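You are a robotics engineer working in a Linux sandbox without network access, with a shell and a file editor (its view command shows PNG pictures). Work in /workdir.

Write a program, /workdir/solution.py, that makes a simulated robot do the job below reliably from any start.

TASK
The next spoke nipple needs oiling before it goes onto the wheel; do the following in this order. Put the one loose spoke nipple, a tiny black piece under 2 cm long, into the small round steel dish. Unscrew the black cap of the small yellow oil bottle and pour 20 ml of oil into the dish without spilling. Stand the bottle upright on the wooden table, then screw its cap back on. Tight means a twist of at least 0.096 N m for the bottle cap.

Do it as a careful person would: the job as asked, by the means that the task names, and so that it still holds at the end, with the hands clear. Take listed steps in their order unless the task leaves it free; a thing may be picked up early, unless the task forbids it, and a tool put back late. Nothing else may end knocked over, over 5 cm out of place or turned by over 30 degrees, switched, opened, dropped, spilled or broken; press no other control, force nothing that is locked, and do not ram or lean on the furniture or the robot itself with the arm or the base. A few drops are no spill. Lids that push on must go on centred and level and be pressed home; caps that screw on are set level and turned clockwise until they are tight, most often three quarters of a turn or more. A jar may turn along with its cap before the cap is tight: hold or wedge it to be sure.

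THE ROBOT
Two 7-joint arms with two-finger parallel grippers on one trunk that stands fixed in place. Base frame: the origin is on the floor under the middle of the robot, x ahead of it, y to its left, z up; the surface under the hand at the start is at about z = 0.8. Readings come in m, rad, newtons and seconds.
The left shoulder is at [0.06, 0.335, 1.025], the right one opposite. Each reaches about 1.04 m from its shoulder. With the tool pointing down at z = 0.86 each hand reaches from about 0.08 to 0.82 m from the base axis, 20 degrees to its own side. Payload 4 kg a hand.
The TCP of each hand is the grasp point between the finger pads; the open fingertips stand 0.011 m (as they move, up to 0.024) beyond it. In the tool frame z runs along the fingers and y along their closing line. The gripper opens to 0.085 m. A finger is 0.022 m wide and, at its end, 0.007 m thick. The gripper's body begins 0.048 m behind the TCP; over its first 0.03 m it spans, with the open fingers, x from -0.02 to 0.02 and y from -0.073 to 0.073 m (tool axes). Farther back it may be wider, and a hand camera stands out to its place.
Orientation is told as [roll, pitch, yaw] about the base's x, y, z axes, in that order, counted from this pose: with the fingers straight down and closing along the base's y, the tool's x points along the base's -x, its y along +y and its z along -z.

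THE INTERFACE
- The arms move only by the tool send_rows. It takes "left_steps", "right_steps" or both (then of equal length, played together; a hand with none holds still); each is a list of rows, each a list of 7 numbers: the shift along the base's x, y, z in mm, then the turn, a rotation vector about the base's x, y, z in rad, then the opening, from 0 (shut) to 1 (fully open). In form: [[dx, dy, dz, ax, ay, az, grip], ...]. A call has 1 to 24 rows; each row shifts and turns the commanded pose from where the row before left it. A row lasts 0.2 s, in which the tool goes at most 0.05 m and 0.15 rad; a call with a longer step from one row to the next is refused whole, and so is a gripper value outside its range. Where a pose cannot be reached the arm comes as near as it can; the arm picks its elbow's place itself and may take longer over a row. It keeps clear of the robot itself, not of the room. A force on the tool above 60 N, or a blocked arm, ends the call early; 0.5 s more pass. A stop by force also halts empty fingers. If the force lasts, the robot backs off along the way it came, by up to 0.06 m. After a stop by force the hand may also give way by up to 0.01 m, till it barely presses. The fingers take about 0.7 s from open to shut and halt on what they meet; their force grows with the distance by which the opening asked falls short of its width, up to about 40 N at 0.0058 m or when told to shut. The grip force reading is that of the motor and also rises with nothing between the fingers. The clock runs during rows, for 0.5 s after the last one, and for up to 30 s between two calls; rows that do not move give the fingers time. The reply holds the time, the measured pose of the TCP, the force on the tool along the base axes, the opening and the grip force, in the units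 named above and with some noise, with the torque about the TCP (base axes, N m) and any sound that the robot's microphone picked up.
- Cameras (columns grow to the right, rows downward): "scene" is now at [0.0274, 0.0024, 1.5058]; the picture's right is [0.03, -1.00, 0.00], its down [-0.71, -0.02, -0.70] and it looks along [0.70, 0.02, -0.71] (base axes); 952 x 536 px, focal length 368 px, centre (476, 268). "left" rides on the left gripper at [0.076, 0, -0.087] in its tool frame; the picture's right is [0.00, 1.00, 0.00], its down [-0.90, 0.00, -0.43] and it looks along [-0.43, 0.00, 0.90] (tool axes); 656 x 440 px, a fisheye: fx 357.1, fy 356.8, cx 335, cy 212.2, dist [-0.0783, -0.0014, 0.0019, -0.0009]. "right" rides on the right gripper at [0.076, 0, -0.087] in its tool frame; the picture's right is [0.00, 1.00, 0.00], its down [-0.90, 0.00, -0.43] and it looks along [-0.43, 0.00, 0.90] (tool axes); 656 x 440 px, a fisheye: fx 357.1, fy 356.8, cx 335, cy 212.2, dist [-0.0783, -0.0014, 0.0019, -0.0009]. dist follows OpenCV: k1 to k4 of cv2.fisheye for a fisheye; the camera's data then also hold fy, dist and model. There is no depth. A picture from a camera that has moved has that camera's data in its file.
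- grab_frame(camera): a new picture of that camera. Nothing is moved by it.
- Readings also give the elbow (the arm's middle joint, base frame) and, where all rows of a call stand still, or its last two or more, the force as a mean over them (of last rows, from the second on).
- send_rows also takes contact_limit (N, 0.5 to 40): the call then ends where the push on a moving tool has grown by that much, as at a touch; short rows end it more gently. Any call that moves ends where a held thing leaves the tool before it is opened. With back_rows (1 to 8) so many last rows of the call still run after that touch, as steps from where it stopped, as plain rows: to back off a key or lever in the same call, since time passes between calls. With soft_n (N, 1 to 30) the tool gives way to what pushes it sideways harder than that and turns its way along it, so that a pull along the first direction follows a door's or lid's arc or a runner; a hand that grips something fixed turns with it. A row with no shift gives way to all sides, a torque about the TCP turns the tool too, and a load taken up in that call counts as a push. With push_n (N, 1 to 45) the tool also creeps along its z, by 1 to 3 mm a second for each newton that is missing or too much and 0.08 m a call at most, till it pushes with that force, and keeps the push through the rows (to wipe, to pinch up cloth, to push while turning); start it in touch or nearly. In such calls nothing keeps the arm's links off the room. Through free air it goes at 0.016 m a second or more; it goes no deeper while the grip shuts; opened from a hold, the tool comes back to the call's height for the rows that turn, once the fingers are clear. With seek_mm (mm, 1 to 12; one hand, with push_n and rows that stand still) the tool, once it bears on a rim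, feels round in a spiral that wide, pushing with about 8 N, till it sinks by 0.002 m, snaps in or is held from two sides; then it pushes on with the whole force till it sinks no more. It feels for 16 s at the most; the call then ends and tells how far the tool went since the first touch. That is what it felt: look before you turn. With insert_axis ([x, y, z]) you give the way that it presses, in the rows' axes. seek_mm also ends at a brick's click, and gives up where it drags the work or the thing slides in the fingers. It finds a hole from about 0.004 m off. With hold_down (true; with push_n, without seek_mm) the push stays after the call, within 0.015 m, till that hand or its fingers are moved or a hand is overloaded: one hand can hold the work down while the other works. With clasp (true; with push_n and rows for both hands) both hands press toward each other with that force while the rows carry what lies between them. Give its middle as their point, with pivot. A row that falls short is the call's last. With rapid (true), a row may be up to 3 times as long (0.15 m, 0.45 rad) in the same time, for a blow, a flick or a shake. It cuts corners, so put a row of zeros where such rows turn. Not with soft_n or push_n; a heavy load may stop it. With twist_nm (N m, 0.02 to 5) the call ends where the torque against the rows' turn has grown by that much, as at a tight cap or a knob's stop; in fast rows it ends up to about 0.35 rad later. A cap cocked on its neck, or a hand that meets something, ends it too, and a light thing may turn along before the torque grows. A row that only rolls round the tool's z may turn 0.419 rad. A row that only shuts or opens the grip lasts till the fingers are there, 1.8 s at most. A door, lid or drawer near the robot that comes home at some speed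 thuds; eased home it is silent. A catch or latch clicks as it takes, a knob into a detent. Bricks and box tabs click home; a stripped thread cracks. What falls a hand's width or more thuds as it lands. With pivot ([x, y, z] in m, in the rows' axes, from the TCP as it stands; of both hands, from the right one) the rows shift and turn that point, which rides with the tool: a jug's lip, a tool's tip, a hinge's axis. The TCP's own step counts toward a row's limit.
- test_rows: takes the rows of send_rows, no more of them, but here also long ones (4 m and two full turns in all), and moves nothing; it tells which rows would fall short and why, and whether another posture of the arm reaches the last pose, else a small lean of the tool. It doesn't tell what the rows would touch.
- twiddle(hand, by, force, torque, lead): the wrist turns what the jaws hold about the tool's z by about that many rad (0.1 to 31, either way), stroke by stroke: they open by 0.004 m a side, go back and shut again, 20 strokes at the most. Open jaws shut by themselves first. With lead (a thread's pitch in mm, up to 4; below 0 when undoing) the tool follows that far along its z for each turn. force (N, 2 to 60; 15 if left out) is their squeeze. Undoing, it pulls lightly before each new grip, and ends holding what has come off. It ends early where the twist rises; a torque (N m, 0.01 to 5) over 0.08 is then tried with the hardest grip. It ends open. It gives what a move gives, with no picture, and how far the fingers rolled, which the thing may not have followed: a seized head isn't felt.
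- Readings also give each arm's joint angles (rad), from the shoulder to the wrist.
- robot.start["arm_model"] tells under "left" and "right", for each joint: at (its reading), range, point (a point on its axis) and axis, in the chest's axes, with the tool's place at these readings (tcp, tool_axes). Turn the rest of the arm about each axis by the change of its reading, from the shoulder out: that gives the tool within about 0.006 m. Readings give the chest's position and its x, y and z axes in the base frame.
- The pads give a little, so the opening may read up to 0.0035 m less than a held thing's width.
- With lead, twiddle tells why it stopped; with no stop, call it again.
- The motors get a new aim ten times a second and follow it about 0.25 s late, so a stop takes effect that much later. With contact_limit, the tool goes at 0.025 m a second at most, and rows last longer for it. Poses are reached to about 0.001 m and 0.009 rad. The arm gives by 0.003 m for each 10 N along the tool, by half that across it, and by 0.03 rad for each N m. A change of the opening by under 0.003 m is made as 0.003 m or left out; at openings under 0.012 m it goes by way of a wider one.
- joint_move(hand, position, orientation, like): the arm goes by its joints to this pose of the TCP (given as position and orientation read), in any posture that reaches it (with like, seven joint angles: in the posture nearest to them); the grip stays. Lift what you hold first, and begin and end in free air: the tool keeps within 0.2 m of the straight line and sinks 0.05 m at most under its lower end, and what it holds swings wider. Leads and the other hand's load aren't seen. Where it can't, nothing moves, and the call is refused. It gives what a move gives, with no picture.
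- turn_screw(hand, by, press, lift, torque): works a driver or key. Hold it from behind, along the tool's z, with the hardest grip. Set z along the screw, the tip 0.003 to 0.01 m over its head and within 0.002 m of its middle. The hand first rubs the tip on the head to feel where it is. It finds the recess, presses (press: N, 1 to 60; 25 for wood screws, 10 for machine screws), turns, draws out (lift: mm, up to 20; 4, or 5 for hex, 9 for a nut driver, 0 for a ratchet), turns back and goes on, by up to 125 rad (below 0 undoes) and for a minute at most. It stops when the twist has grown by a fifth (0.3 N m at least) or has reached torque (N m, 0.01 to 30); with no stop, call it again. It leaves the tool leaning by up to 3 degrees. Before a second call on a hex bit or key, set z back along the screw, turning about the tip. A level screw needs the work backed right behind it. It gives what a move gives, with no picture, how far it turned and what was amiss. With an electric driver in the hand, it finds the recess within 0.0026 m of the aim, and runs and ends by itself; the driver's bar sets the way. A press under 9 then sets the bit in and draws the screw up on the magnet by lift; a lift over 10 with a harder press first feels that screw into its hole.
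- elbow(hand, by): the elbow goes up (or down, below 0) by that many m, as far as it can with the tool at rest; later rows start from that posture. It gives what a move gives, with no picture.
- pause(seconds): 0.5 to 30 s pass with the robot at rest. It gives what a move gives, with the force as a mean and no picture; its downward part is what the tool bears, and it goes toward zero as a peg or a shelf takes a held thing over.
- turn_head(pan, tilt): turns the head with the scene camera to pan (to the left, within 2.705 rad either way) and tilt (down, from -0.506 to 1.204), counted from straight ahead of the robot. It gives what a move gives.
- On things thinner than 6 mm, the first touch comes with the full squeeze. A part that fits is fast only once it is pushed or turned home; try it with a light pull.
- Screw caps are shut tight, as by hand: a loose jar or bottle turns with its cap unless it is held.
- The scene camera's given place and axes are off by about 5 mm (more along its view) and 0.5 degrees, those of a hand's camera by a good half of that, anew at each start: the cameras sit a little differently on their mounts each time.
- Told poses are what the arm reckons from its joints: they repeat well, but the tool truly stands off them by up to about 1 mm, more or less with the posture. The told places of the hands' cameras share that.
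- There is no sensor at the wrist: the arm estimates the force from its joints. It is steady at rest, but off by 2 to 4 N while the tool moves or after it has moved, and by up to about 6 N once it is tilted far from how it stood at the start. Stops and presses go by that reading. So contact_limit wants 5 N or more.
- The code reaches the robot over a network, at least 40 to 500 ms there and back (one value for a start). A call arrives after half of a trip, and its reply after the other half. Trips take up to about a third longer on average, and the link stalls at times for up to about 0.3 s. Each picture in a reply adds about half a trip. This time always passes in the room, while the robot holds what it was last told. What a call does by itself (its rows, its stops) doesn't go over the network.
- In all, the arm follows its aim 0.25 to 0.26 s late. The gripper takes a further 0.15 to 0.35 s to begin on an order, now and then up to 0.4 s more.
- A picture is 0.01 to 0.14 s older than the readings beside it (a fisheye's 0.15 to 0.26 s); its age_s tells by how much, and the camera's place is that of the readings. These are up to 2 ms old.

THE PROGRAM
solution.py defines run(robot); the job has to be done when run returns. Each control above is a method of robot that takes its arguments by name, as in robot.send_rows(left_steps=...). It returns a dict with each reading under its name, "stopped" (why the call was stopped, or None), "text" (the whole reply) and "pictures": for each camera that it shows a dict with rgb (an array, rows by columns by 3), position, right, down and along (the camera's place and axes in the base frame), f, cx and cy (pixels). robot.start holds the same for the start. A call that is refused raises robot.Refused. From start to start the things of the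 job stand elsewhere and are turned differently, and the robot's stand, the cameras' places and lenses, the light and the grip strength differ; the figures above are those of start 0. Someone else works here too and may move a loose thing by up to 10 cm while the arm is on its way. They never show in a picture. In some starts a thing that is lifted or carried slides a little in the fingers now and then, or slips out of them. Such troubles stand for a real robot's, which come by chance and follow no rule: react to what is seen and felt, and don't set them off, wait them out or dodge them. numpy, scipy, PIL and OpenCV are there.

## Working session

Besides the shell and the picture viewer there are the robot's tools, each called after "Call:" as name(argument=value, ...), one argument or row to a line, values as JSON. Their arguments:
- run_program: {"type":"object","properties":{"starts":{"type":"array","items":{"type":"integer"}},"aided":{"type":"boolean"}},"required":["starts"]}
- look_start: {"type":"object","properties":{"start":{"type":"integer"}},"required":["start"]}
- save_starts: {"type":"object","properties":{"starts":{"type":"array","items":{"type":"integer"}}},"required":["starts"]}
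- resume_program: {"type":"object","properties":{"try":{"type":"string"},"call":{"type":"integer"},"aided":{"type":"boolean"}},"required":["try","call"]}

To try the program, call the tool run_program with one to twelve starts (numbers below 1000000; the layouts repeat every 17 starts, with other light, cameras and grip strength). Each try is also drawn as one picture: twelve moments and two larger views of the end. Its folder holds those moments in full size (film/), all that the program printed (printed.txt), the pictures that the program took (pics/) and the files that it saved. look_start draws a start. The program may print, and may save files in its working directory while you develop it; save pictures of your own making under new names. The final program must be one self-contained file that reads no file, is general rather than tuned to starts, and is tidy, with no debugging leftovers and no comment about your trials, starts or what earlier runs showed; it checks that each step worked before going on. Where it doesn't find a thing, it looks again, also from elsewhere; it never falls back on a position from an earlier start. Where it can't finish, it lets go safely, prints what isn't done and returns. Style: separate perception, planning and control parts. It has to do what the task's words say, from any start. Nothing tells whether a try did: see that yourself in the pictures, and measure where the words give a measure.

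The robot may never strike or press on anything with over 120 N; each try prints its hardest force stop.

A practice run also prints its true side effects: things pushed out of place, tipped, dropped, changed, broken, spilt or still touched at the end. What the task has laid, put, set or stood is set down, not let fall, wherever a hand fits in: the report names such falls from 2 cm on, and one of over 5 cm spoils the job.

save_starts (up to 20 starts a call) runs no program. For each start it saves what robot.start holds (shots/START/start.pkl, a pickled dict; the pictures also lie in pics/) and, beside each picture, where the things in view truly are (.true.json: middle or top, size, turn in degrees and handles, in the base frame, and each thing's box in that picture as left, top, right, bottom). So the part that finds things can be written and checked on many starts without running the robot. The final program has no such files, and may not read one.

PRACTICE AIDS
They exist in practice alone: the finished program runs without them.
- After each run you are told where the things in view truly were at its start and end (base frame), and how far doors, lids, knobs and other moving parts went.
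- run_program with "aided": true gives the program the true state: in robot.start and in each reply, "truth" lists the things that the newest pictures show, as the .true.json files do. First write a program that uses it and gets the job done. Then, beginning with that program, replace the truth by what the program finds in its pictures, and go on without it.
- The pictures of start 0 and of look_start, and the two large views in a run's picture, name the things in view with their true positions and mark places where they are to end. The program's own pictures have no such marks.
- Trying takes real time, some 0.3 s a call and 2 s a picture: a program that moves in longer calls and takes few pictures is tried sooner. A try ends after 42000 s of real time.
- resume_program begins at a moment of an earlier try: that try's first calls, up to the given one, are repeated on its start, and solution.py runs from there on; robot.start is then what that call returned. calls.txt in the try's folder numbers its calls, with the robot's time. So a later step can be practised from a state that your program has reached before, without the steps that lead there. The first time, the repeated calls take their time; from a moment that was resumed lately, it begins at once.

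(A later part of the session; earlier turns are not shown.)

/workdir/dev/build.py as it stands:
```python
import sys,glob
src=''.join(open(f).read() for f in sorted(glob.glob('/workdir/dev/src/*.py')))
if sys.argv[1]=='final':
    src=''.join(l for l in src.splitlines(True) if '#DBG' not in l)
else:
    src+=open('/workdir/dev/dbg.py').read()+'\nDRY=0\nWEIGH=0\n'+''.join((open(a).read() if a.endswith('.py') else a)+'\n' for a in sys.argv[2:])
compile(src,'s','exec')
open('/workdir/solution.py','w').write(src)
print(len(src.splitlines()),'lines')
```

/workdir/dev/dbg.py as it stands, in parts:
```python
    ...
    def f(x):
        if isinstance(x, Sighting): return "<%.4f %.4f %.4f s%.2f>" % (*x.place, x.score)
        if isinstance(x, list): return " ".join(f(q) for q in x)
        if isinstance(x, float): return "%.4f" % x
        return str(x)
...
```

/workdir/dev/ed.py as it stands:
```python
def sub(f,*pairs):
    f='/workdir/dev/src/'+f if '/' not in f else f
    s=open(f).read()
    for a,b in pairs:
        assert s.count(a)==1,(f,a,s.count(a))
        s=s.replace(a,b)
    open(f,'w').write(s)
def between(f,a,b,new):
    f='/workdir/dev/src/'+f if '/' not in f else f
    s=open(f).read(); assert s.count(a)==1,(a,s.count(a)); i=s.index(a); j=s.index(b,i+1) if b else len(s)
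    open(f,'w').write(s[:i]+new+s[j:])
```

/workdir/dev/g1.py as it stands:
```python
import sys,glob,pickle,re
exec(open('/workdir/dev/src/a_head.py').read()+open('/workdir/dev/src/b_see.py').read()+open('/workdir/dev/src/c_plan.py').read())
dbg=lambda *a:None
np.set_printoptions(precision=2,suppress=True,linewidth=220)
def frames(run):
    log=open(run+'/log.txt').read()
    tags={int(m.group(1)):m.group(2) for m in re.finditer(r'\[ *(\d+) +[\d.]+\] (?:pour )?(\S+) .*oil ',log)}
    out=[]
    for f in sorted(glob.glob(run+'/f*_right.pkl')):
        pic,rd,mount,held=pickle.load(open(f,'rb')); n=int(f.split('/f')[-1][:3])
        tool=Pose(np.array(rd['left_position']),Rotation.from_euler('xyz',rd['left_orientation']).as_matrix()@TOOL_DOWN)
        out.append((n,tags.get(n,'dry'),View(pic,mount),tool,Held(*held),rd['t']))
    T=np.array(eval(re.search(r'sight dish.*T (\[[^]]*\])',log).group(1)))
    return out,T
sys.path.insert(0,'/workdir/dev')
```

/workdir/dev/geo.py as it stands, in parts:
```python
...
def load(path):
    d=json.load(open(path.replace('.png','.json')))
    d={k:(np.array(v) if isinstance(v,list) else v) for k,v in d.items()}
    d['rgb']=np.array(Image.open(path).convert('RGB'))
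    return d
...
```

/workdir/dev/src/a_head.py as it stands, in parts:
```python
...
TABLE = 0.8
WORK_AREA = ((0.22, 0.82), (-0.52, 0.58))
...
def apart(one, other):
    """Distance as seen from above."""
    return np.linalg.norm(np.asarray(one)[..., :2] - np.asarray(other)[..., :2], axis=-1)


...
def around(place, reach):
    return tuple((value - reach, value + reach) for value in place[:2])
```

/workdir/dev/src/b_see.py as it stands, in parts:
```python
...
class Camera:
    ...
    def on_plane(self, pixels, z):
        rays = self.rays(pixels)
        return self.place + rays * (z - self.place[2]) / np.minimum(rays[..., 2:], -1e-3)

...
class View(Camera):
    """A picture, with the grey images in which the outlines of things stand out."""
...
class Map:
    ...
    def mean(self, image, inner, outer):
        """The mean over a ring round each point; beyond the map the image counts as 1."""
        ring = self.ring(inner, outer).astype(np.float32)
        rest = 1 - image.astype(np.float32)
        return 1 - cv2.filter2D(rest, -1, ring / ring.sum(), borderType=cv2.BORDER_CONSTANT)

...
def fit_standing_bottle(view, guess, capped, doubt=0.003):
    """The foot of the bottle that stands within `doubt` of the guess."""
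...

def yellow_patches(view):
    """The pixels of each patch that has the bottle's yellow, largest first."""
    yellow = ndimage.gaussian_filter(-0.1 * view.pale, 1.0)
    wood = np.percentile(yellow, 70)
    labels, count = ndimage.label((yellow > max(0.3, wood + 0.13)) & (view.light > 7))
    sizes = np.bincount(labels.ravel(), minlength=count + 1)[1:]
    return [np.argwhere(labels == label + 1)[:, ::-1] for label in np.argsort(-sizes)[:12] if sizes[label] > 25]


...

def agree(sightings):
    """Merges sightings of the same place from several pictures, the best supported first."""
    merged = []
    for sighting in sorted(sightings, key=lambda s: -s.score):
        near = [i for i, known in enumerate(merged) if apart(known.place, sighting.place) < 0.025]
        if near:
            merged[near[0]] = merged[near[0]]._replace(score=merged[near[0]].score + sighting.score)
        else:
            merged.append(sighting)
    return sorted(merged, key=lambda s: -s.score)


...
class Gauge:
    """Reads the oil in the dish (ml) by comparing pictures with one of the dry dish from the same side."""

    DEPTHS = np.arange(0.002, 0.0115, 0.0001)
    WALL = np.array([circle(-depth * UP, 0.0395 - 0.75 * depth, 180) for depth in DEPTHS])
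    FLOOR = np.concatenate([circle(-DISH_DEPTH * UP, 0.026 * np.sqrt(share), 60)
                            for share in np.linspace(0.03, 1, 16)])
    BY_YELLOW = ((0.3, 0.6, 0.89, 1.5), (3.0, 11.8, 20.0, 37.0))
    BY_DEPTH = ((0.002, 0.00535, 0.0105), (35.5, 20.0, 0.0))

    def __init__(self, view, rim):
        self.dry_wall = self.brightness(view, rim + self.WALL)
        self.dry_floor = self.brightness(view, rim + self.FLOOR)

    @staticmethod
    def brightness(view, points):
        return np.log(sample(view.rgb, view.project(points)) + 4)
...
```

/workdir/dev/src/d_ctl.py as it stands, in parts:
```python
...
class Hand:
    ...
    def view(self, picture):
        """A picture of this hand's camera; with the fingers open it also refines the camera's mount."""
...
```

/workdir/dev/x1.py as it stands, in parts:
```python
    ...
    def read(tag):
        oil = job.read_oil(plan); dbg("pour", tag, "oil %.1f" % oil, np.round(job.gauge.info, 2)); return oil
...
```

```bash
cd /workdir/dev; python3 - <<'E'
from ed import *
between('b_see.py',"def yellow_patches(view):","def agree(",'''def yellow_patches(view, z, area):
    """Where patches as large as the bottle's shoulder, and yellower than the wood, lie at height z."""
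    yellow = ndimage.gaussian_filter(-0.1 * view.pale, 1.0)
    wood = np.percentile(yellow, 75)
    places = []
    for excess in (0.2, 0.13, 0.07):
        labels, _ = ndimage.label((yellow > wood + excess) & (view.light > 7))
        for label, box in enumerate(ndimage.find_objects(labels), 1):
            pixels = np.argwhere(labels[box] == label)[:, ::-1] + [box[1].start, box[0].start]
            place = view.on_plane(pixels.mean(0), z)
            size = len(pixels) * (np.linalg.norm(place - view.place) / view.focal[0]) ** 2
            inside = all(low < value < high for value, (low, high) in zip(place, area))
            if inside and 1.5e-4 < size < 2e-3 and all(apart(place, known) > 0.006 for known in places):
                places.append(place)
    return places[:10]


def see_bottle(view, area=WORK_AREA, capped=True):
    sightings = []
    fits = [fit_standing_bottle(view, place, capped, doubt=0.012) for place in yellow_patches(view, TABLE + 0.063, area)]
    for fit in sorted(fits, key=lambda s: -s.score):
        if fit.score > 0.25 and all(apart(fit.place, known.place) > 0.04 for known in sightings):
            sightings.append(fit)
    return sightings


''')
sub('b_see.py',("((0.3, 0.6, 0.89, 1.5), (3.0, 11.8, 20.0, 37.0))","((0.3, 0.6, 0.87, 1.5), (3.0, 12.2, 20.0, 38.0))"),("((0.002, 0.00535, 0.0105), (35.5, 20.0, 0.0))","((0.002, 0.0055, 0.0105), (36.0, 20.0, 0.0))"))
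E
python3 tdet.py | awk '{if ($0 ~ /\*\*/ || NR>38) print; else {split($0,a,"|"); printf "%s;", a[4]}}' | sed 's/ OK//g; s/ b//g; s/  */ /g'
cat > /tmp/t.py <<'E'
exec(open('/workdir/dev/g1.py').read())
import geo
for r in sorted(glob.glob('/workdir/runs/01[1-5]_*')):
    log=open(r+'/log.txt').read()
    m=[l for l in log.split('\n') if 'mount left' in l][-1]; mount=np.array([float(x) for x in re.search(r'left \[(.*)\]',m).group(1).split()])/1000
    mm=re.search(r'sight bottle.*T (\[[^]]*\])',log)
    if not mm: continue
    T=np.array(eval(mm.group(1))); o=[]
    for p in sorted(glob.glob(r+'/pics/*_left.png'))[1:]:
        v=View(geo.load(p),mount)
        if v.place[2]>1.1 or len(o)>=2: continue
        s=see_bottle(v,around(T,0.16)); o.append(' '.join('%.2f(%.0f)'%(q.score,1000*apart(q.place,T)) for q in s))
    print(r[-11:],o,end='; ')
E
python3 /tmp/t.py
```

```text
 94/ 0 60/ 0 93/26 1.4s; 100/ 0 84/ 0 85/36 1.3s; 85/ 0 78/ 0 90/48 1.2s; 95/ 0 71/ 0 88/ 0 1.1s; 100/ 0 100/ 0 99/ 0 1.3s; 100/ 0 77/ 0 73/28 1.4s; 93/ 0 80/ 0 100/ 0 1.3s; 100/ 0 82/ 0 96/36 1.3s; 100/ 0 100/ 0 100/ 0 1.4s; 94/ 0 84/ 0 72/35 1.4s; 100/ 0 94/ 0 100/28 1.3s; 99/ 0 83/ 0 100/ 0 1.2s; 94/ 0 71/ 0 88/27 1.4s; 100/ 0 76/ 0 100/ 0 1.4s; 100/ 0 81/ 0 95/ 0 1.3s; 100/ 0 84/ 0 100/36 1.5s; 71/ 0 96/ 0 77/ 0 1.4s; 98/ 0 70/ 0 88/29 1.5s; 87/ 0 80/ 0 73/26 1.5s; 87/ 0 76/ 0 80/32 1.4s; 100/ 0 66/ 0 80/ 0 1.3s; 100/ 0 100/ 0 96/ 0 1.3s; 96/ 0 69/ 0 81/35 1.5s; 96/ 0 88/ 0 81/29 1.2s; 100/ 0 84/ 0 78/31 1.5s; 97/ 0 99/ 0 100/29 1.2s; 94/ 0 73/ 0 63/26 1.2s; 100/ 0 83/ 0 100/ 0 1.2s; 100/ 0 25/ 0 91/ 0 1.2s; 97/ 0 80/ 0 90/33 1.3s; 100/ 0 95/ 0 0/97 1.2s; 0/ 0 85/ 0 97/29 1.3s; 100/ 0 80/ 0 100/34 1.4s; 100/ 0 92/ 0 93/25 1.3s; 97/ 0 73/ 0 79/31 1.5s; 94/ 0 84/26 95/ 0 1.4s; 98/ 0 80/ 0 84/26 1.2s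; 100/ 0 91/ 0 76/34 1.4s;n [1.9 3.6 9.1]
d [2.5 4.1 7.2]
b [1.9 3.6 8.1]
/011_start0 ['1.00(1)', '0.85(1)']; 011_start11 ['0.98(1)', '0.86(1)']; 011_start16 ['1.00(2)', '0.92(1)']; /011_start4 ['1.00(4)', '0.88(2)']; /011_start6 ['0.94(1)', '0.82(1)']; /011_start9 ['0.79(2)', '0.84(1)']; 012_start19 ['0.98(0)', '0.86(0)']; 012_start33 ['0.82(0)', '0.62(0)']; 012_start40 ['0.99(1)', '0.86(1)']; 013_start35 ['0.96(1)', '0.84(2)']; 013_start39 ['0.98(2)', '0.88(1)']; 013_start44 ['1.00(1)', '0.82(1)']; 015_start25 ['0.83(2)', '0.82(2)']; 015_start29 ['0.87(1)', '0.89(1)']; 015_start30 ['0.82(1)', '0.91(0)']; 015_start31 ['0.83(3)', '0.57(2)']; 015_start32 ['1.00(0)', '0.95(1)']; 015_start41 ['1.00(1)', '0.94(1)']; 
```

```bash
cd /workdir/dev; python3 build.py dev DRY=1; cat > chk.py <<'E'
import sys,glob,re,numpy as np
for r in sorted(glob.glob('/workdir/runs/%s*'%sys.argv[1])):
    log=open(r+'/log.txt').read(); o=[r.split('/')[-1]]
    for th in ('nipple','dish','bottle'):
        T=[np.array(eval(x)) for x in re.findall(r'(?:sight|confirm) %s.*T (\[[^]]*\])'%th,log)]
        d=[np.linalg.norm((a-b)[:2]) for a,b in zip(T,T[1:])]
        if d and max(d)>0.004: o.append('%s MOVED %.0f'%(th,max(d)*1000))
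    o.append('cap z '+' '.join(re.findall(r'held cap \[ *\S+ +\S+ +(\d+\.\d)',log)))
    o.append('bot '+' '.join('%.0f,%.0f'%(float(a),float(b)) for a,b in re.findall(r'held bottle \[ *(\S+) +\S+ +([\d.-]+)',log)))
    o.append('sunk '+' '.join('%.0f'%(1000*float(x)) for x in re.findall(r'(?:sunk|sought) (\S+)',log)))
    o.append('tw '+' '.join('%.1f'%float(x) for x in re.findall(r'rolled: (\S+)',log)))
    o.append('proud '+' '.join('%.1f'%(1000*float(x)) for x in re.findall(r'proud (\S+)',log)))
    o+=['oil '+' '.join('%.0f:%s/%s'%(float(a),b,c) for a,b,c in re.findall(r'rest (\S+) oil (\S+) (\S+)',log))] if ' rest ' in log else []
    o.append('n %d'%len(re.findall(r'sight ',log))); o.append('reach %d'%log.count('out of reach'))
    o+=re.findall(r'SETBACK.*',log)[:3]
    print(' | '.join(o))
E
python3 chk.py 015
```

```text
1449 lines
015_start25 | cap z  | bot  | sunk  | tw  | proud  | n 33 | reach 0 | SETBACK the bottle is nowhere to be seen | SETBACK the bottle is nowhere to be seen | SETBACK the bottle is nowhere to be seen
015_start29 | cap z 22.9 23.0 | bot -42,16 -42,15 -42,15 | sunk 2 12 | tw -7.0 4.7 0.0 | proud -0.3 | oil 99:15.1/16.3 101:15.7/16.7 103:16.3/18.3 104:20.1/20.7 | n 5 | reach 0
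015_start30 | cap z 24.8 24.1 | bot -42,15 -40,15 -43,8 | sunk 1 11 | tw -7.3 4.6 0.0 | proud -0.1 | oil 98:15.3/15.9 100:15.6/16.3 102:17.6/18.3 103:20.5/19.8 | n 5 | reach 0
015_start31 | cap z 27.0 27.8 | bot -42,16 -41,14 -44,16 | sunk 4 13 | tw -7.3 4.6 0.0 | proud -0.1 | oil 101:14.5/16.7 103:15.5/17.5 105:17.4/18.3 107:20.2/20.7 | n 5 | reach 0
015_start32 | cap z 26.1 26.6 | bot -41,13 -45,10 | sunk 12 | tw -7.2 4.7 0.0 | proud -0.1 | oil 100:14.4/15.9 102:15.8/17.1 104:17.5/17.9 106:20.3/19.8 | n 5 | reach 5
015_start41 | cap z 25.8 26.1 | bot -40,16 -40,15 -43,15 | sunk 11 | tw -7.0 4.8 0.0 | proud -0.2 | oil 98:15.1/16.3 100:15.3/17.1 101:17.6/17.9 103:18.6/19.4 103:20.2/20.7 | n 5 | reach 0
```

Call:
run_program(
  starts=[51,52,53,54,55,56,57,58,59,60,61,62],
  aided=true,
)

```text
start 51: the program ran to its end; ended at 202 s after 94 calls; force stops 0; side effects: none; picture: runs/016_start51/film.png
truly, at the start (base frame, m): nipple dish middle [0.655, -0.176, 0.811], turned 51.0 degrees; oil bottle middle [0.553, 0.348, 0.846], turned -78.0 degrees; lacing table top [0.69, 0.02, 0.8], turned -90.0 degrees; bottle cap middle [0.553, 0.348, 0.888], turned -78.0 degrees; spoke middle [0.598, 0.094, 0.802], turned 176.0 degrees; spoke middle [0.612, 0.084, 0.802], turned 4.0 degrees; spoke middle [0.639, 0.068, 0.802], turned 4.0 degrees; spoke middle [0.626, 0.085, 0.802], turned 177.0 degrees; spoke middle [0.667, 0.079, 0.802], turned 4.0 degrees; spoke middle [0.654, 0.097, 0.802], turned 5.0 degrees
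truly, at the end (base frame, m): nipple dish middle [0.655, -0.176, 0.811], turned 51.0 degrees; oil bottle middle [0.48, 0.111, 0.846], turned -77.0 degrees; lacing table top [0.69, 0.02, 0.8], turned -90.0 degrees; bottle cap middle [0.48, 0.111, 0.889], turned 12.0 degrees; spoke middle [0.598, 0.094, 0.802], turned 176.0 degrees; spoke middle [0.612, 0.084, 0.802], turned 4.0 degrees; spoke middle [0.626, 0.085, 0.802], turned 177.0 degrees; spoke middle [0.654, 0.097, 0.802], turned 5.0 degrees; spoke middle [0.639, 0.068, 0.802], turned 4.0 degrees; spoke middle [0.667, 0.079, 0.802], turned 4.0 degrees; spoke middle [0.681, 0.086, 0.802], turned 177.0 degrees; spoke middle [0.695, 0.078, 0.802], turned 177.0 degrees; spoke middle [0.71, 0.072, 0.802], turned 178.0 degrees; spoke middle [0.724, 0.074, 0.802], turned 178.0 degrees; spoke middle [0.736, 0.082, 0.802], turned 178.0 degrees; spoke middle [0.751, 0.089, 0.802], turned 5.0 degrees
truly, parts that move: kitchen scale tare button slides from 0 (shut) to 2 (open) mm: -0 at the start, -0 to -0 on the way, -0 at the end
Done, with about 0 ml of oil in the dish.

start 52: the program ran to its end; ended at 195 s after 96 calls; force stops 0; side effects: none; picture: runs/016_start52/film.png
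truly, at the start (base frame, m): nipple dish middle [0.39, -0.059, 0.811], turned 72.0 degrees; oil bottle middle [0.553, 0.281, 0.846], turned -52.0 degrees; lacing table top [0.69, 0.07, 0.8], turned -90.0 degrees; bottle cap middle [0.553, 0.281, 0.888], turned -52.0 degrees; spoke middle [0.612, 0.134, 0.802], turned 4.0 degrees; spoke middle [0.598, 0.144, 0.802], turned 176.0 degrees; spoke middle [0.639, 0.118, 0.802], turned 4.0 degrees; spoke middle [0.626, 0.135, 0.802], turned 177.0 degrees; spoke middle [0.667, 0.129, 0.802], turned 4.0 degrees; spoke middle [0.654, 0.147, 0.802], turned 5.0 degrees; spoke middle [0.681, 0.136, 0.802], turned 177.0 degrees; spoke middle [0.695, 0.128, 0.802], turned 177.0 degrees; spoke middle [0.71, 0.122, 0.802], turned 178.0 degrees; spoke middle [0.724, 0.124, 0.802], turned 178.0 degrees
truly, at the end (base frame, m): spoke nipple middle [0.39, -0.059, 0.81], turned -82.0 degrees; nipple dish middle [0.39, -0.059, 0.811], turned 72.0 degrees; oil bottle middle [0.461, 0.131, 0.846], turned -48.0 degrees; lacing table top [0.69, 0.07, 0.8], turned -90.0 degrees; bottle cap middle [0.461, 0.131, 0.889], turned 39.0 degrees; spoke middle [0.598, 0.144, 0.802], turned 176.0 degrees; spoke middle [0.612, 0.134, 0.802], turned 4.0 degrees; spoke middle [0.626, 0.135, 0.802], turned 177.0 degrees; spoke middle [0.639, 0.118, 0.802], turned 4.0 degrees; spoke middle [0.654, 0.147, 0.802], turned 5.0 degrees; spoke middle [0.667, 0.129, 0.802], turned 4.0 degrees; spoke middle [0.681, 0.136, 0.802], turned 177.0 degrees; spoke middle [0.695, 0.128, 0.802], turned 177.0 degrees; spoke middle [0.71, 0.122, 0.802], turned 178.0 degrees; spoke middle [0.724, 0.124, 0.802], turned 178.0 degrees; spoke middle [0.736, 0.133, 0.802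], turned 178.0 degrees
truly, parts that move: kitchen scale tare button slides from 0 (shut) to 2 (open) mm: -0 at the start, -0 to -0 on the way, -0 at the end
Done, with about 0 ml of oil in the dish.

start 53: the program ran to its end; ended at 195 s after 100 calls; force stops 0; side effects: none; picture: runs/016_start53/film.png
truly, at the start (base frame, m): nipple dish middle [0.424, -0.035, 0.811], turned -44.0 degrees; oil bottle middle [0.534, 0.206, 0.846], turned -78.0 degrees; lacing table top [0.69, 0.02, 0.8], turned -90.0 degrees; bottle cap middle [0.534, 0.206, 0.888], turned -78.0 degrees; spoke middle [0.598, 0.094, 0.802], turned 176.0 degrees; spoke middle [0.612, 0.084, 0.802], turned 4.0 degrees; spoke middle [0.626, 0.085, 0.802], turned 177.0 degrees; spoke middle [0.639, 0.068, 0.802], turned 4.0 degrees; spoke middle [0.654, 0.097, 0.802], turned 5.0 degrees; spoke middle [0.667, 0.079, 0.802], turned 4.0 degrees; spoke middle [0.681, 0.086, 0.802], turned 177.0 degrees; spoke middle [0.695, 0.078, 0.802], turned 177.0 degrees; spoke middle [0.71, 0.072, 0.802], turned 178.0 degrees; spoke middle [0.724, 0.074, 0.802], turned 178.0 degrees
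truly, at the end (base frame, m): spoke nipple middle [0.422, -0.036, 0.81], turned -83.0 degrees; nipple dish middle [0.424, -0.035, 0.811], turned -44.0 degrees; oil bottle middle [0.481, 0.11, 0.846], turned -76.0 degrees; lacing table top [0.69, 0.02, 0.8], turned -90.0 degrees; bottle cap middle [0.481, 0.11, 0.888], turned 13.0 degrees; spoke middle [0.598, 0.094, 0.802], turned 176.0 degrees; spoke middle [0.612, 0.084, 0.802], turned 4.0 degrees; spoke middle [0.626, 0.085, 0.802], turned 177.0 degrees; spoke middle [0.654, 0.097, 0.802], turned 5.0 degrees; spoke middle [0.639, 0.068, 0.802], turned 4.0 degrees; spoke middle [0.667, 0.079, 0.802], turned 4.0 degrees; spoke middle [0.681, 0.086, 0.802], turned 177.0 degrees; spoke middle [0.695, 0.078, 0.802], turned 177.0 degrees; spoke middle [0.71, 0.072, 0.802], turned 178.0 degrees; spoke middle [0.724, 0.074, 0.802], turned 178.0 degrees; spoke middle [0.736, 0.082, 0.802], turned 178.0 degrees
truly, parts that move: kitchen scale tare button slides from 0 (shut) to 2 (open) mm: -0 at the start, -0 to -0 on the way, -0 at the end
Done, with about 0 ml of oil in the dish.

start 54: the program ran to its end; ended at 270 s after 93 calls; force stops 0; side effects: none; picture: runs/016_start54/film.png
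truly, at the start (base frame, m): spoke nipple middle [0.507, -0.171, 0.803], turned -91.0 degrees; nipple dish middle [0.324, -0.045, 0.811], turned 73.0 degrees; oil bottle middle [0.411, 0.347, 0.846], turned -133.0 degrees; lacing table top [0.64, 0.02, 0.8], turned -90.0 degrees; bottle cap middle [0.411, 0.347, 0.888], turned -133.0 degrees; shop rag middle [0.625, 0.502, 0.801], its own corners [[0.521, 0.544, 0.801], [0.522, 0.544, 0.803], [0.721, 0.553, 0.802], [0.72, 0.555, 0.801]], 52% lying open; spoke middle [0.548, 0.094, 0.802], turned 176.0 degrees; spoke middle [0.562, 0.084, 0.802], turned 4.0 degrees; spoke middle [0.576, 0.085, 0.802], turned 177.0 degrees; spoke middle [0.589, 0.068, 0.802], turned 4.0 degrees; spoke middle [0.604, 0.097, 0.802], turned 5.0 degrees; spoke middle [0.617, 0.079, 0.802], turned 4.0 degrees; spoke middle [0.631, 0.086, 0.802], turned 177.0 degrees; rim tape middle [0.78, 0.56, 0.816], turned -90.0 degrees; spoke middle [0.645, 0.078, 0.802], turned 177.0 degrees; spoke middle [0.66, 0.072, 0.802], turned 178.0 degrees
truly, at the end (base frame, m): spoke nipple middle [0.324, -0.044, 0.81], turned -78.0 degrees; nipple dish middle [0.324, -0.045, 0.811], turned 73.0 degrees; oil bottle middle [0.359, 0.2, 0.846], turned -134.0 degrees; lacing table top [0.64, 0.02, 0.8], turned -90.0 degrees; bottle cap middle [0.359, 0.2, 0.889], turned 20.0 degrees; spoke middle [0.548, 0.094, 0.802], turned 176.0 degrees; spoke middle [0.562, 0.084, 0.802], turned 4.0 degrees; spoke middle [0.576, 0.085, 0.802], turned 177.0 degrees; spoke middle [0.604, 0.097, 0.802], turned 5.0 degrees; spoke middle [0.589, 0.068, 0.802], turned 4.0 degrees; spoke middle [0.617, 0.079, 0.802], turned 4.0 degrees; spoke middle [0.631, 0.086, 0.802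], turned 177.0 degrees; spoke middle [0.645, 0.078, 0.802], turned 177.0 degrees; spoke key middle [0.633, -0.482, 0.804], turned 30.0 degrees; shop rag middle [0.625, 0.502, 0.801], its own corners [[0.521, 0.544, 0.801], [0.522, 0.544, 0.803], [0.721, 0.553, 0.802], [0.72, 0.555, 0.801]], 52% lying open; spoke middle [0.66, 0.072, 0.802], turned 178.0 degrees
truly, parts that move: kitchen scale tare button slides from 0 (shut) to 2 (open) mm: -0 at the start, -0 to -0 on the way, -0 at the end
Done, with about 0 ml of oil in the dish.

start 55: the program ran to its end; ended at 181 s after 87 calls; force stops 0; side effects: none; picture: runs/016_start55/film.png
truly, at the start (base frame, m): nipple dish middle [0.514, 0.13, 0.811], turned 29.0 degrees; oil bottle middle [0.373, 0.054, 0.846], turned 134.0 degrees; lacing table top [0.69, 0.02, 0.8], turned -90.0 degrees; bottle cap middle [0.373, 0.054, 0.888], turned 134.0 degrees; spoke middle [0.598, 0.094, 0.802], turned 176.0 degrees; spoke middle [0.612, 0.084, 0.802], turned 4.0 degrees; spoke middle [0.626, 0.085, 0.802], turned 177.0 degrees; spoke middle [0.639, 0.068, 0.802], turned 4.0 degrees; spoke middle [0.654, 0.097, 0.802], turned 5.0 degrees; spoke middle [0.667, 0.079, 0.802], turned 4.0 degrees; spoke middle [0.681, 0.086, 0.802], turned 177.0 degrees; spoke middle [0.695, 0.078, 0.802], turned 177.0 degrees
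truly, at the end (base frame, m): spoke nipple middle [0.512, 0.13, 0.81], turned -82.0 degrees; nipple dish middle [0.514, 0.13, 0.811], turned 29.0 degrees; oil bottle middle [0.375, 0.053, 0.846], turned 132.0 degrees; lacing table top [0.69, 0.02, 0.8], turned -90.0 degrees; bottle cap middle [0.375, 0.053, 0.889], turned -138.0 degrees; spoke middle [0.598, 0.094, 0.802], turned 176.0 degrees; spoke middle [0.612, 0.084, 0.802], turned 4.0 degrees; spoke middle [0.626, 0.085, 0.802], turned 177.0 degrees; spoke middle [0.639, 0.068, 0.802], turned 4.0 degrees; spoke middle [0.654, 0.097, 0.802], turned 5.0 degrees; spoke middle [0.667, 0.079, 0.802], turned 4.0 degrees; spoke middle [0.681, 0.086, 0.802], turned 177.0 degrees; spoke middle [0.695, 0.078, 0.802], turned 177.0 degrees; spoke middle [0.71, 0.072, 0.802], turned 178.0 degrees; spoke middle [0.724, 0.074, 0.802], turned 178.0 degrees; spoke middle [0.736, 0.082, 0.802], turned 178.0 degrees
truly, parts that move: kitchen scale tare button slides from 0 (shut) to 2 (open) mm: -0 at the start, -0 to -0 on the way, -0 at the end
Done, with about 0 ml of oil in the dish.

start 56: the program ran to its end; ended at 274 s after 127 calls; force stops 0; side effects: none; picture: runs/016_start56/film.png
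truly, at the start (base frame, m): spoke nipple middle [0.557, -0.221, 0.803], turned -91.0 degrees; nipple dish middle [0.407, -0.072, 0.811], turned -97.0 degrees; oil bottle middle [0.521, 0.261, 0.846], turned -54.0 degrees; lacing table top [0.69, -0.03, 0.8], turned -90.0 degrees; bottle cap middle [0.521, 0.261, 0.888], turned -54.0 degrees; spoke middle [0.598, 0.044, 0.802], turned 176.0 degrees; spoke middle [0.612, 0.034, 0.802], turned 4.0 degrees; spoke middle [0.626, 0.035, 0.802], turned 177.0 degrees; spoke middle [0.654, 0.047, 0.802], turned 5.0 degrees; spoke middle [0.639, 0.018, 0.802], turned 4.0 degrees; spoke middle [0.667, 0.029, 0.802], turned 4.0 degrees; shop rag middle [0.675, 0.452, 0.801], its own corners [[0.571, 0.494, 0.801], [0.572, 0.494, 0.803], [0.771, 0.503, 0.802], [0.77, 0.505, 0.801]], 52% lying open; spoke middle [0.681, 0.036, 0.802], turned 177.0 degrees; spoke middle [0.695, 0.028, 0.802], turned 177.0 degrees; spoke middle [0.71, 0.022, 0.802], turned 178.0 degrees; spoke middle [0.724, 0.024, 0.802], turned 178.0 degrees
truly, at the end (base frame, m): spoke nipple middle [0.406, -0.071, 0.81], turned -83.0 degrees; nipple dish middle [0.407, -0.072, 0.811], turned -97.0 degrees; oil bottle middle [0.45, 0.14, 0.846], turned -47.0 degrees; lacing table top [0.69, -0.03, 0.8], turned -90.0 degrees; bottle cap middle [0.45, 0.14, 0.889], turned 85.0 degrees; spoke middle [0.598, 0.044, 0.802], turned 176.0 degrees; spoke middle [0.612, 0.034, 0.802], turned 4.0 degrees; spoke middle [0.626, 0.035, 0.802], turned 177.0 degrees; spoke middle [0.654, 0.047, 0.802], turned 5.0 degrees; spoke middle [0.639, 0.018, 0.802], turned 4.0 degrees; spoke middle [0.667, 0.029, 0.802], turned 4.0 degrees; spoke middle [0.681, 0.036, 0.802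], turned 177.0 degrees; spoke middle [0.695, 0.028, 0.802], turned 177.0 degrees; spoke middle [0.71, 0.022, 0.802], turned 178.0 degrees; shop rag middle [0.675, 0.452, 0.801], its own corners [[0.571, 0.494, 0.801], [0.572, 0.494, 0.803], [0.771, 0.503, 0.802], [0.77, 0.505, 0.801]], 52% lying open; spoke middle [0.724, 0.024, 0.802], turned 178.0 degrees
truly, parts that move: kitchen scale tare button slides from 0 (shut) to 2 (open) mm: -0 at the start, -0 to -0 on the way, -0 at the end
Setback: the nipple is nowhere to be seen.
Done, with about 0 ml of oil in the dish.

start 57: the program ran to its end; ended at 187 s after 94 calls; force stops 0; side effects: none; picture: runs/016_start57/film.png
truly, at the start (base frame, m): nipple dish middle [0.4, 0.081, 0.811], turned -90.0 degrees; oil bottle middle [0.507, 0.158, 0.846], turned -105.0 degrees; lacing table top [0.64, 0.07, 0.8], turned -90.0 degrees; bottle cap middle [0.507, 0.158, 0.888], turned -105.0 degrees; spoke middle [0.548, 0.144, 0.802], turned 176.0 degrees; spoke middle [0.562, 0.134, 0.802], turned 4.0 degrees; spoke middle [0.576, 0.135, 0.802], turned 177.0 degrees; spoke middle [0.604, 0.147, 0.802], turned 5.0 degrees; spoke middle [0.589, 0.118, 0.802], turned 4.0 degrees; spoke middle [0.617, 0.129, 0.802], turned 4.0 degrees; spoke middle [0.631, 0.136, 0.802], turned 177.0 degrees; spoke middle [0.645, 0.128, 0.802], turned 177.0 degrees; spoke middle [0.66, 0.122, 0.802], turned 178.0 degrees; spoke middle [0.674, 0.124, 0.802], turned 178.0 degrees; spoke middle [0.686, 0.133, 0.802], turned 178.0 degrees; shop rag middle [0.625, 0.552, 0.801], its own corners [[0.521, 0.594, 0.801], [0.522, 0.594, 0.803], [0.721, 0.603, 0.802], [0.72, 0.605, 0.801]], 52% lying open
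truly, at the end (base frame, m): spoke nipple middle [0.4, 0.082, 0.81], turned -82.0 degrees; nipple dish middle [0.4, 0.081, 0.811], turned -90.0 degrees; oil bottle middle [0.51, 0.0, 0.846], turned -105.0 degrees; lacing table top [0.64, 0.07, 0.8], turned -90.0 degrees; bottle cap middle [0.51, 0.0, 0.889], turned -15.0 degrees; spoke middle [0.562, 0.134, 0.802], turned 4.0 degrees; spoke middle [0.548, 0.144, 0.802], turned 176.0 degrees; spoke middle [0.589, 0.118, 0.802], turned 4.0 degrees; spoke middle [0.576, 0.135, 0.802], turned 177.0 degrees; spoke middle [0.604, 0.147, 0.802], turned 5.0 degrees; spoke middle [0.617, 0.129, 0.802], turned 4.0 degrees; spoke middle [0.631, 0.136, 0.802], turned 177.0 degrees; spoke middle [0.645, 0.128, 0.802], turned 177.0 degrees; spoke middle [0.66, 0.122, 0.802], turned 178.0 degrees; spoke middle [0.674, 0.124, 0.802], turned 178.0 degrees; spoke middle [0.686, 0.133, 0.802], turned 178.0 degrees
truly, parts that move: kitchen scale tare button slides from 0 (shut) to 2 (open) mm: -0 at the start, -0 to -0 on the way, -0 at the end
Done, with about 0 ml of oil in the dish.

start 58: the program ran to its end; ended at 235 s after 121 calls; force stops 0; side effects: none; picture: runs/016_start58/film.png
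truly, at the start (base frame, m): nipple dish middle [0.412, -0.12, 0.811], turned -83.0 degrees; oil bottle middle [0.504, 0.184, 0.846], turned 22.0 degrees; lacing table top [0.69, 0.07, 0.8], turned -90.0 degrees; bottle cap middle [0.504, 0.184, 0.888], turned 22.0 degrees; spoke middle [0.598, 0.144, 0.802], turned 176.0 degrees; spoke middle [0.612, 0.134, 0.802], turned 4.0 degrees; spoke middle [0.626, 0.135, 0.802], turned 177.0 degrees; spoke middle [0.639, 0.118, 0.802], turned 4.0 degrees; spoke middle [0.654, 0.147, 0.802], turned 5.0 degrees; spoke middle [0.667, 0.129, 0.802], turned 4.0 degrees; spoke middle [0.681, 0.136, 0.802], turned 177.0 degrees; spoke middle [0.695, 0.128, 0.802], turned 177.0 degrees; spoke middle [0.71, 0.122, 0.802], turned 178.0 degrees; spoke middle [0.724, 0.124, 0.802], turned 178.0 degrees; spoke middle [0.736, 0.132, 0.802], turned 178.0 degrees; spoke middle [0.751, 0.139, 0.802], turned 5.0 degrees
truly, at the end (base frame, m): spoke nipple middle [0.411, -0.123, 0.81], turned -68.0 degrees; nipple dish middle [0.412, -0.12, 0.811], turned -83.0 degrees; oil bottle middle [0.459, 0.131, 0.846], turned 14.0 degrees; lacing table top [0.69, 0.07, 0.8], turned -90.0 degrees; bottle cap middle [0.459, 0.131, 0.889], turned 109.0 degrees; spoke middle [0.598, 0.144, 0.802], turned 176.0 degrees; spoke middle [0.612, 0.134, 0.802], turned 4.0 degrees; spoke middle [0.626, 0.135, 0.802], turned 177.0 degrees; spoke middle [0.639, 0.118, 0.802], turned 4.0 degrees; spoke middle [0.654, 0.147, 0.802], turned 5.0 degrees; spoke middle [0.667, 0.129, 0.802], turned 4.0 degrees; spoke middle [0.681, 0.136, 0.802], turned 177.0 degrees; spoke middle [0.695, 0.128, 0.802], turned 177.0 degrees; spoke middle [0.71, 0.122, 0.802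], turned 178.0 degrees; spoke middle [0.724, 0.124, 0.802], turned 178.0 degrees; spoke middle [0.736, 0.132, 0.802], turned 178.0 degrees
truly, parts that move: kitchen scale tare button slides from 0 (shut) to 2 (open) mm: -0 at the start, -0 to -0 on the way, -0 at the end
Setback: the left hand was stopped in row 5 (left hand): the held thing left the tool; the commanded pose is now the measured one.
Setback: the bottle is not between the fingers.
Setback: the bottle is not between the fingers.
Done, with about 0 ml of oil in the dish.

start 59: the program ran to its end; ended at 235 s after 90 calls; force stops 0; side effects: none; picture: runs/016_start59/film.png
truly, at the start (base frame, m): nipple dish middle [0.596, -0.093, 0.811], turned 17.0 degrees; oil bottle middle [0.343, 0.121, 0.846], turned 97.0 degrees; lacing table top [0.64, 0.07, 0.8], turned -90.0 degrees; bottle cap middle [0.343, 0.121, 0.888], turned 97.0 degrees; spoke middle [0.548, 0.144, 0.802], turned 176.0 degrees; spoke middle [0.562, 0.134, 0.802], turned 4.0 degrees; spoke middle [0.576, 0.135, 0.802], turned 177.0 degrees; spoke middle [0.589, 0.118, 0.802], turned 4.0 degrees; spoke middle [0.604, 0.147, 0.802], turned 5.0 degrees; spoke middle [0.617, 0.129, 0.802], turned 4.0 degrees; spoke middle [0.631, 0.136, 0.802], turned 177.0 degrees; spoke middle [0.645, 0.128, 0.802], turned 177.0 degrees
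truly, at the end (base frame, m): spoke nipple middle [0.648, -0.108, 0.81], turned -83.0 degrees; nipple dish middle [0.65, -0.108, 0.811], turned 17.0 degrees; oil bottle middle [0.344, 0.122, 0.846], turned 96.0 degrees; lacing table top [0.64, 0.07, 0.8], turned -90.0 degrees; bottle cap middle [0.344, 0.122, 0.889], turned -173.0 degrees; spoke middle [0.548, 0.144, 0.802], turned 176.0 degrees; spoke middle [0.562, 0.134, 0.802], turned 4.0 degrees; spoke middle [0.576, 0.135, 0.802], turned 177.0 degrees; spoke middle [0.589, 0.118, 0.802], turned 4.0 degrees; spoke middle [0.604, 0.147, 0.802], turned 5.0 degrees; spoke middle [0.617, 0.129, 0.802], turned 4.0 degrees; spoke middle [0.631, 0.136, 0.802], turned 177.0 degrees; spoke middle [0.645, 0.128, 0.802], turned 177.0 degrees; spoke middle [0.66, 0.122, 0.802], turned 178.0 degrees; kitchen scale tare button middle [0.445, -0.624, 0.879], slid to -0.0 (shut 0.0, open 0.002); spoke middle [0.674, 0.124, 0.802], turned 178.0 degrees
truly, parts that move: kitchen scale tare button slides from 0 (shut) to 2 (open) mm: -0 at the start, -0 to -0 on the way, -0 at the end
Done, with about 0 ml of oil in the dish.

start 60: the program ran to its end; ended at 205 s after 95 calls; force stops 0; side effects: none; picture: runs/016_start60/film.png
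truly, at the start (base frame, m): nipple dish middle [0.454, 0.058, 0.811], turned -156.0 degrees; oil bottle middle [0.551, 0.107, 0.846], turned 154.0 degrees; lacing table top [0.69, 0.02, 0.8], turned -90.0 degrees; bottle cap middle [0.551, 0.107, 0.888], turned 154.0 degrees; spoke middle [0.598, 0.094, 0.802], turned 176.0 degrees
truly, at the end (base frame, m): spoke nipple middle [0.454, 0.059, 0.81], turned -83.0 degrees; nipple dish middle [0.454, 0.058, 0.811], turned -156.0 degrees; oil bottle middle [0.569, 0.0, 0.846], turned 154.0 degrees; lacing table top [0.69, 0.02, 0.8], turned -90.0 degrees; bottle cap middle [0.569, 0.0, 0.889], turned -116.0 degrees; spoke middle [0.598, 0.094, 0.802], turned 176.0 degrees; spoke middle [0.612, 0.084, 0.802], turned 4.0 degrees; spoke middle [0.626, 0.085, 0.802], turned 177.0 degrees; spoke middle [0.639, 0.068, 0.802], turned 4.0 degrees; spoke middle [0.654, 0.097, 0.802], turned 5.0 degrees; spoke middle [0.667, 0.079, 0.802], turned 4.0 degrees; spoke middle [0.681, 0.086, 0.802], turned 177.0 degrees; spoke middle [0.695, 0.078, 0.802], turned 177.0 degrees; spoke middle [0.71, 0.072, 0.802], turned 178.0 degrees; spoke middle [0.724, 0.074, 0.802], turned 178.0 degrees; spoke middle [0.736, 0.082, 0.802], turned 178.0 degrees
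truly, parts that move: kitchen scale tare button slides from 0 (shut) to 2 (open) mm: -0 at the start, -0 to -0 on the way, -0 at the end
Done, with about 0 ml of oil in the dish.

start 61: the program ran to its end; ended at 189 s after 86 calls; force stops 0; side effects: none; picture: runs/016_start61/film.png
truly, at the start (base frame, m): nipple dish middle [0.432, -0.149, 0.811], turned -168.0 degrees; oil bottle middle [0.396, 0.119, 0.846], turned -47.0 degrees; lacing table top [0.69, 0.02, 0.8], turned -90.0 degrees; bottle cap middle [0.396, 0.119, 0.888], turned -47.0 degrees; spoke middle [0.598, 0.094, 0.802], turned 176.0 degrees; spoke middle [0.612, 0.084, 0.802], turned 4.0 degrees; spoke middle [0.626, 0.085, 0.802], turned 177.0 degrees; spoke middle [0.639, 0.068, 0.802], turned 4.0 degrees; spoke middle [0.654, 0.097, 0.802], turned 5.0 degrees; spoke middle [0.667, 0.079, 0.802], turned 4.0 degrees; spoke middle [0.681, 0.086, 0.802], turned 177.0 degrees; spoke middle [0.695, 0.078, 0.802], turned 177.0 degrees; spoke middle [0.71, 0.072, 0.802], turned 178.0 degrees; spoke middle [0.724, 0.074, 0.802], turned 178.0 degrees; spoke middle [0.736, 0.083, 0.802], turned 178.0 degrees
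truly, at the end (base frame, m): spoke nipple middle [0.431, -0.149, 0.81], turned -83.0 degrees; nipple dish middle [0.432, -0.149, 0.811], turned -168.0 degrees; oil bottle middle [0.394, 0.12, 0.846], turned -46.0 degrees; lacing table top [0.69, 0.02, 0.8], turned -90.0 degrees; bottle cap middle [0.394, 0.12, 0.889], turned 40.0 degrees; spoke middle [0.598, 0.094, 0.802], turned 176.0 degrees; spoke middle [0.612, 0.084, 0.802], turned 4.0 degrees; spoke middle [0.626, 0.085, 0.802], turned 177.0 degrees; spoke middle [0.639, 0.068, 0.802], turned 4.0 degrees; spoke middle [0.654, 0.097, 0.802], turned 5.0 degrees; spoke middle [0.667, 0.079, 0.802], turned 4.0 degrees; spoke middle [0.681, 0.086, 0.802], turned 177.0 degrees; spoke middle [0.695, 0.078, 0.802], turned 177.0 degrees; spoke middle [0.71, 0.072, 0.802], turned 178.0 degrees; spoke middle [0.724, 0.074, 0.802], turned 178.0 degrees; spoke middle [0.736, 0.083, 0.802], turned 178.0 degrees
truly, parts that move: kitchen scale tare button slides from 0 (shut) to 2 (open) mm: -0 at the start, -0 to -0 on the way, -0 at the end
Done, with about 0 ml of oil in the dish.

start 62: the program ran to its end; ended at 201 s after 95 calls; force stops 0; side effects: none; picture: runs/016_start62/film.png
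truly, at the start (base frame, m): nipple dish middle [0.356, -0.244, 0.811], turned -33.0 degrees; oil bottle middle [0.456, 0.216, 0.846], turned 169.0 degrees; lacing table top [0.64, 0.02, 0.8], turned -90.0 degrees; bottle cap middle [0.456, 0.216, 0.888], turned 169.0 degrees; spoke middle [0.562, 0.084, 0.802], turned 4.0 degrees; spoke middle [0.589, 0.068, 0.802], turned 4.0 degrees; spoke middle [0.548, 0.094, 0.802], turned 176.0 degrees; spoke middle [0.576, 0.085, 0.802], turned 177.0 degrees; spoke middle [0.617, 0.079, 0.802], turned 4.0 degrees; spoke middle [0.604, 0.097, 0.802], turned 5.0 degrees; spoke middle [0.631, 0.086, 0.802], turned 177.0 degrees; spoke middle [0.645, 0.078, 0.802], turned 177.0 degrees; spoke middle [0.66, 0.072, 0.802], turned 178.0 degrees
truly, at the end (base frame, m): spoke nipple middle [0.355, -0.244, 0.81], turned -85.0 degrees; nipple dish middle [0.356, -0.244, 0.811], turned -33.0 degrees; oil bottle middle [0.422, 0.161, 0.846], turned 167.0 degrees; lacing table top [0.64, 0.02, 0.8], turned -90.0 degrees; bottle cap middle [0.422, 0.161, 0.888], turned -92.0 degrees; spoke middle [0.548, 0.094, 0.802], turned 176.0 degrees; spoke middle [0.562, 0.084, 0.802], turned 4.0 degrees; spoke middle [0.576, 0.085, 0.802], turned 177.0 degrees; spoke middle [0.604, 0.097, 0.802], turned 5.0 degrees; spoke middle [0.589, 0.068, 0.802], turned 4.0 degrees; spoke middle [0.617, 0.079, 0.802], turned 4.0 degrees; spoke middle [0.631, 0.086, 0.802], turned 177.0 degrees; spoke middle [0.645, 0.078, 0.802], turned 177.0 degrees; spoke middle [0.66, 0.072, 0.802], turned 178.0 degrees; spoke middle [0.674, 0.074, 0.802], turned 178.0 degrees; spoke middle [0.686, 0.083, 0.802], turned 178.0 degrees
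truly, parts that move: kitchen scale tare button slides from 0 (shut) to 2 (open) mm: -0 at the start, -0 to -0 on the way, -0 at the end
Done, with about 0 ml of oil in the dish.
```

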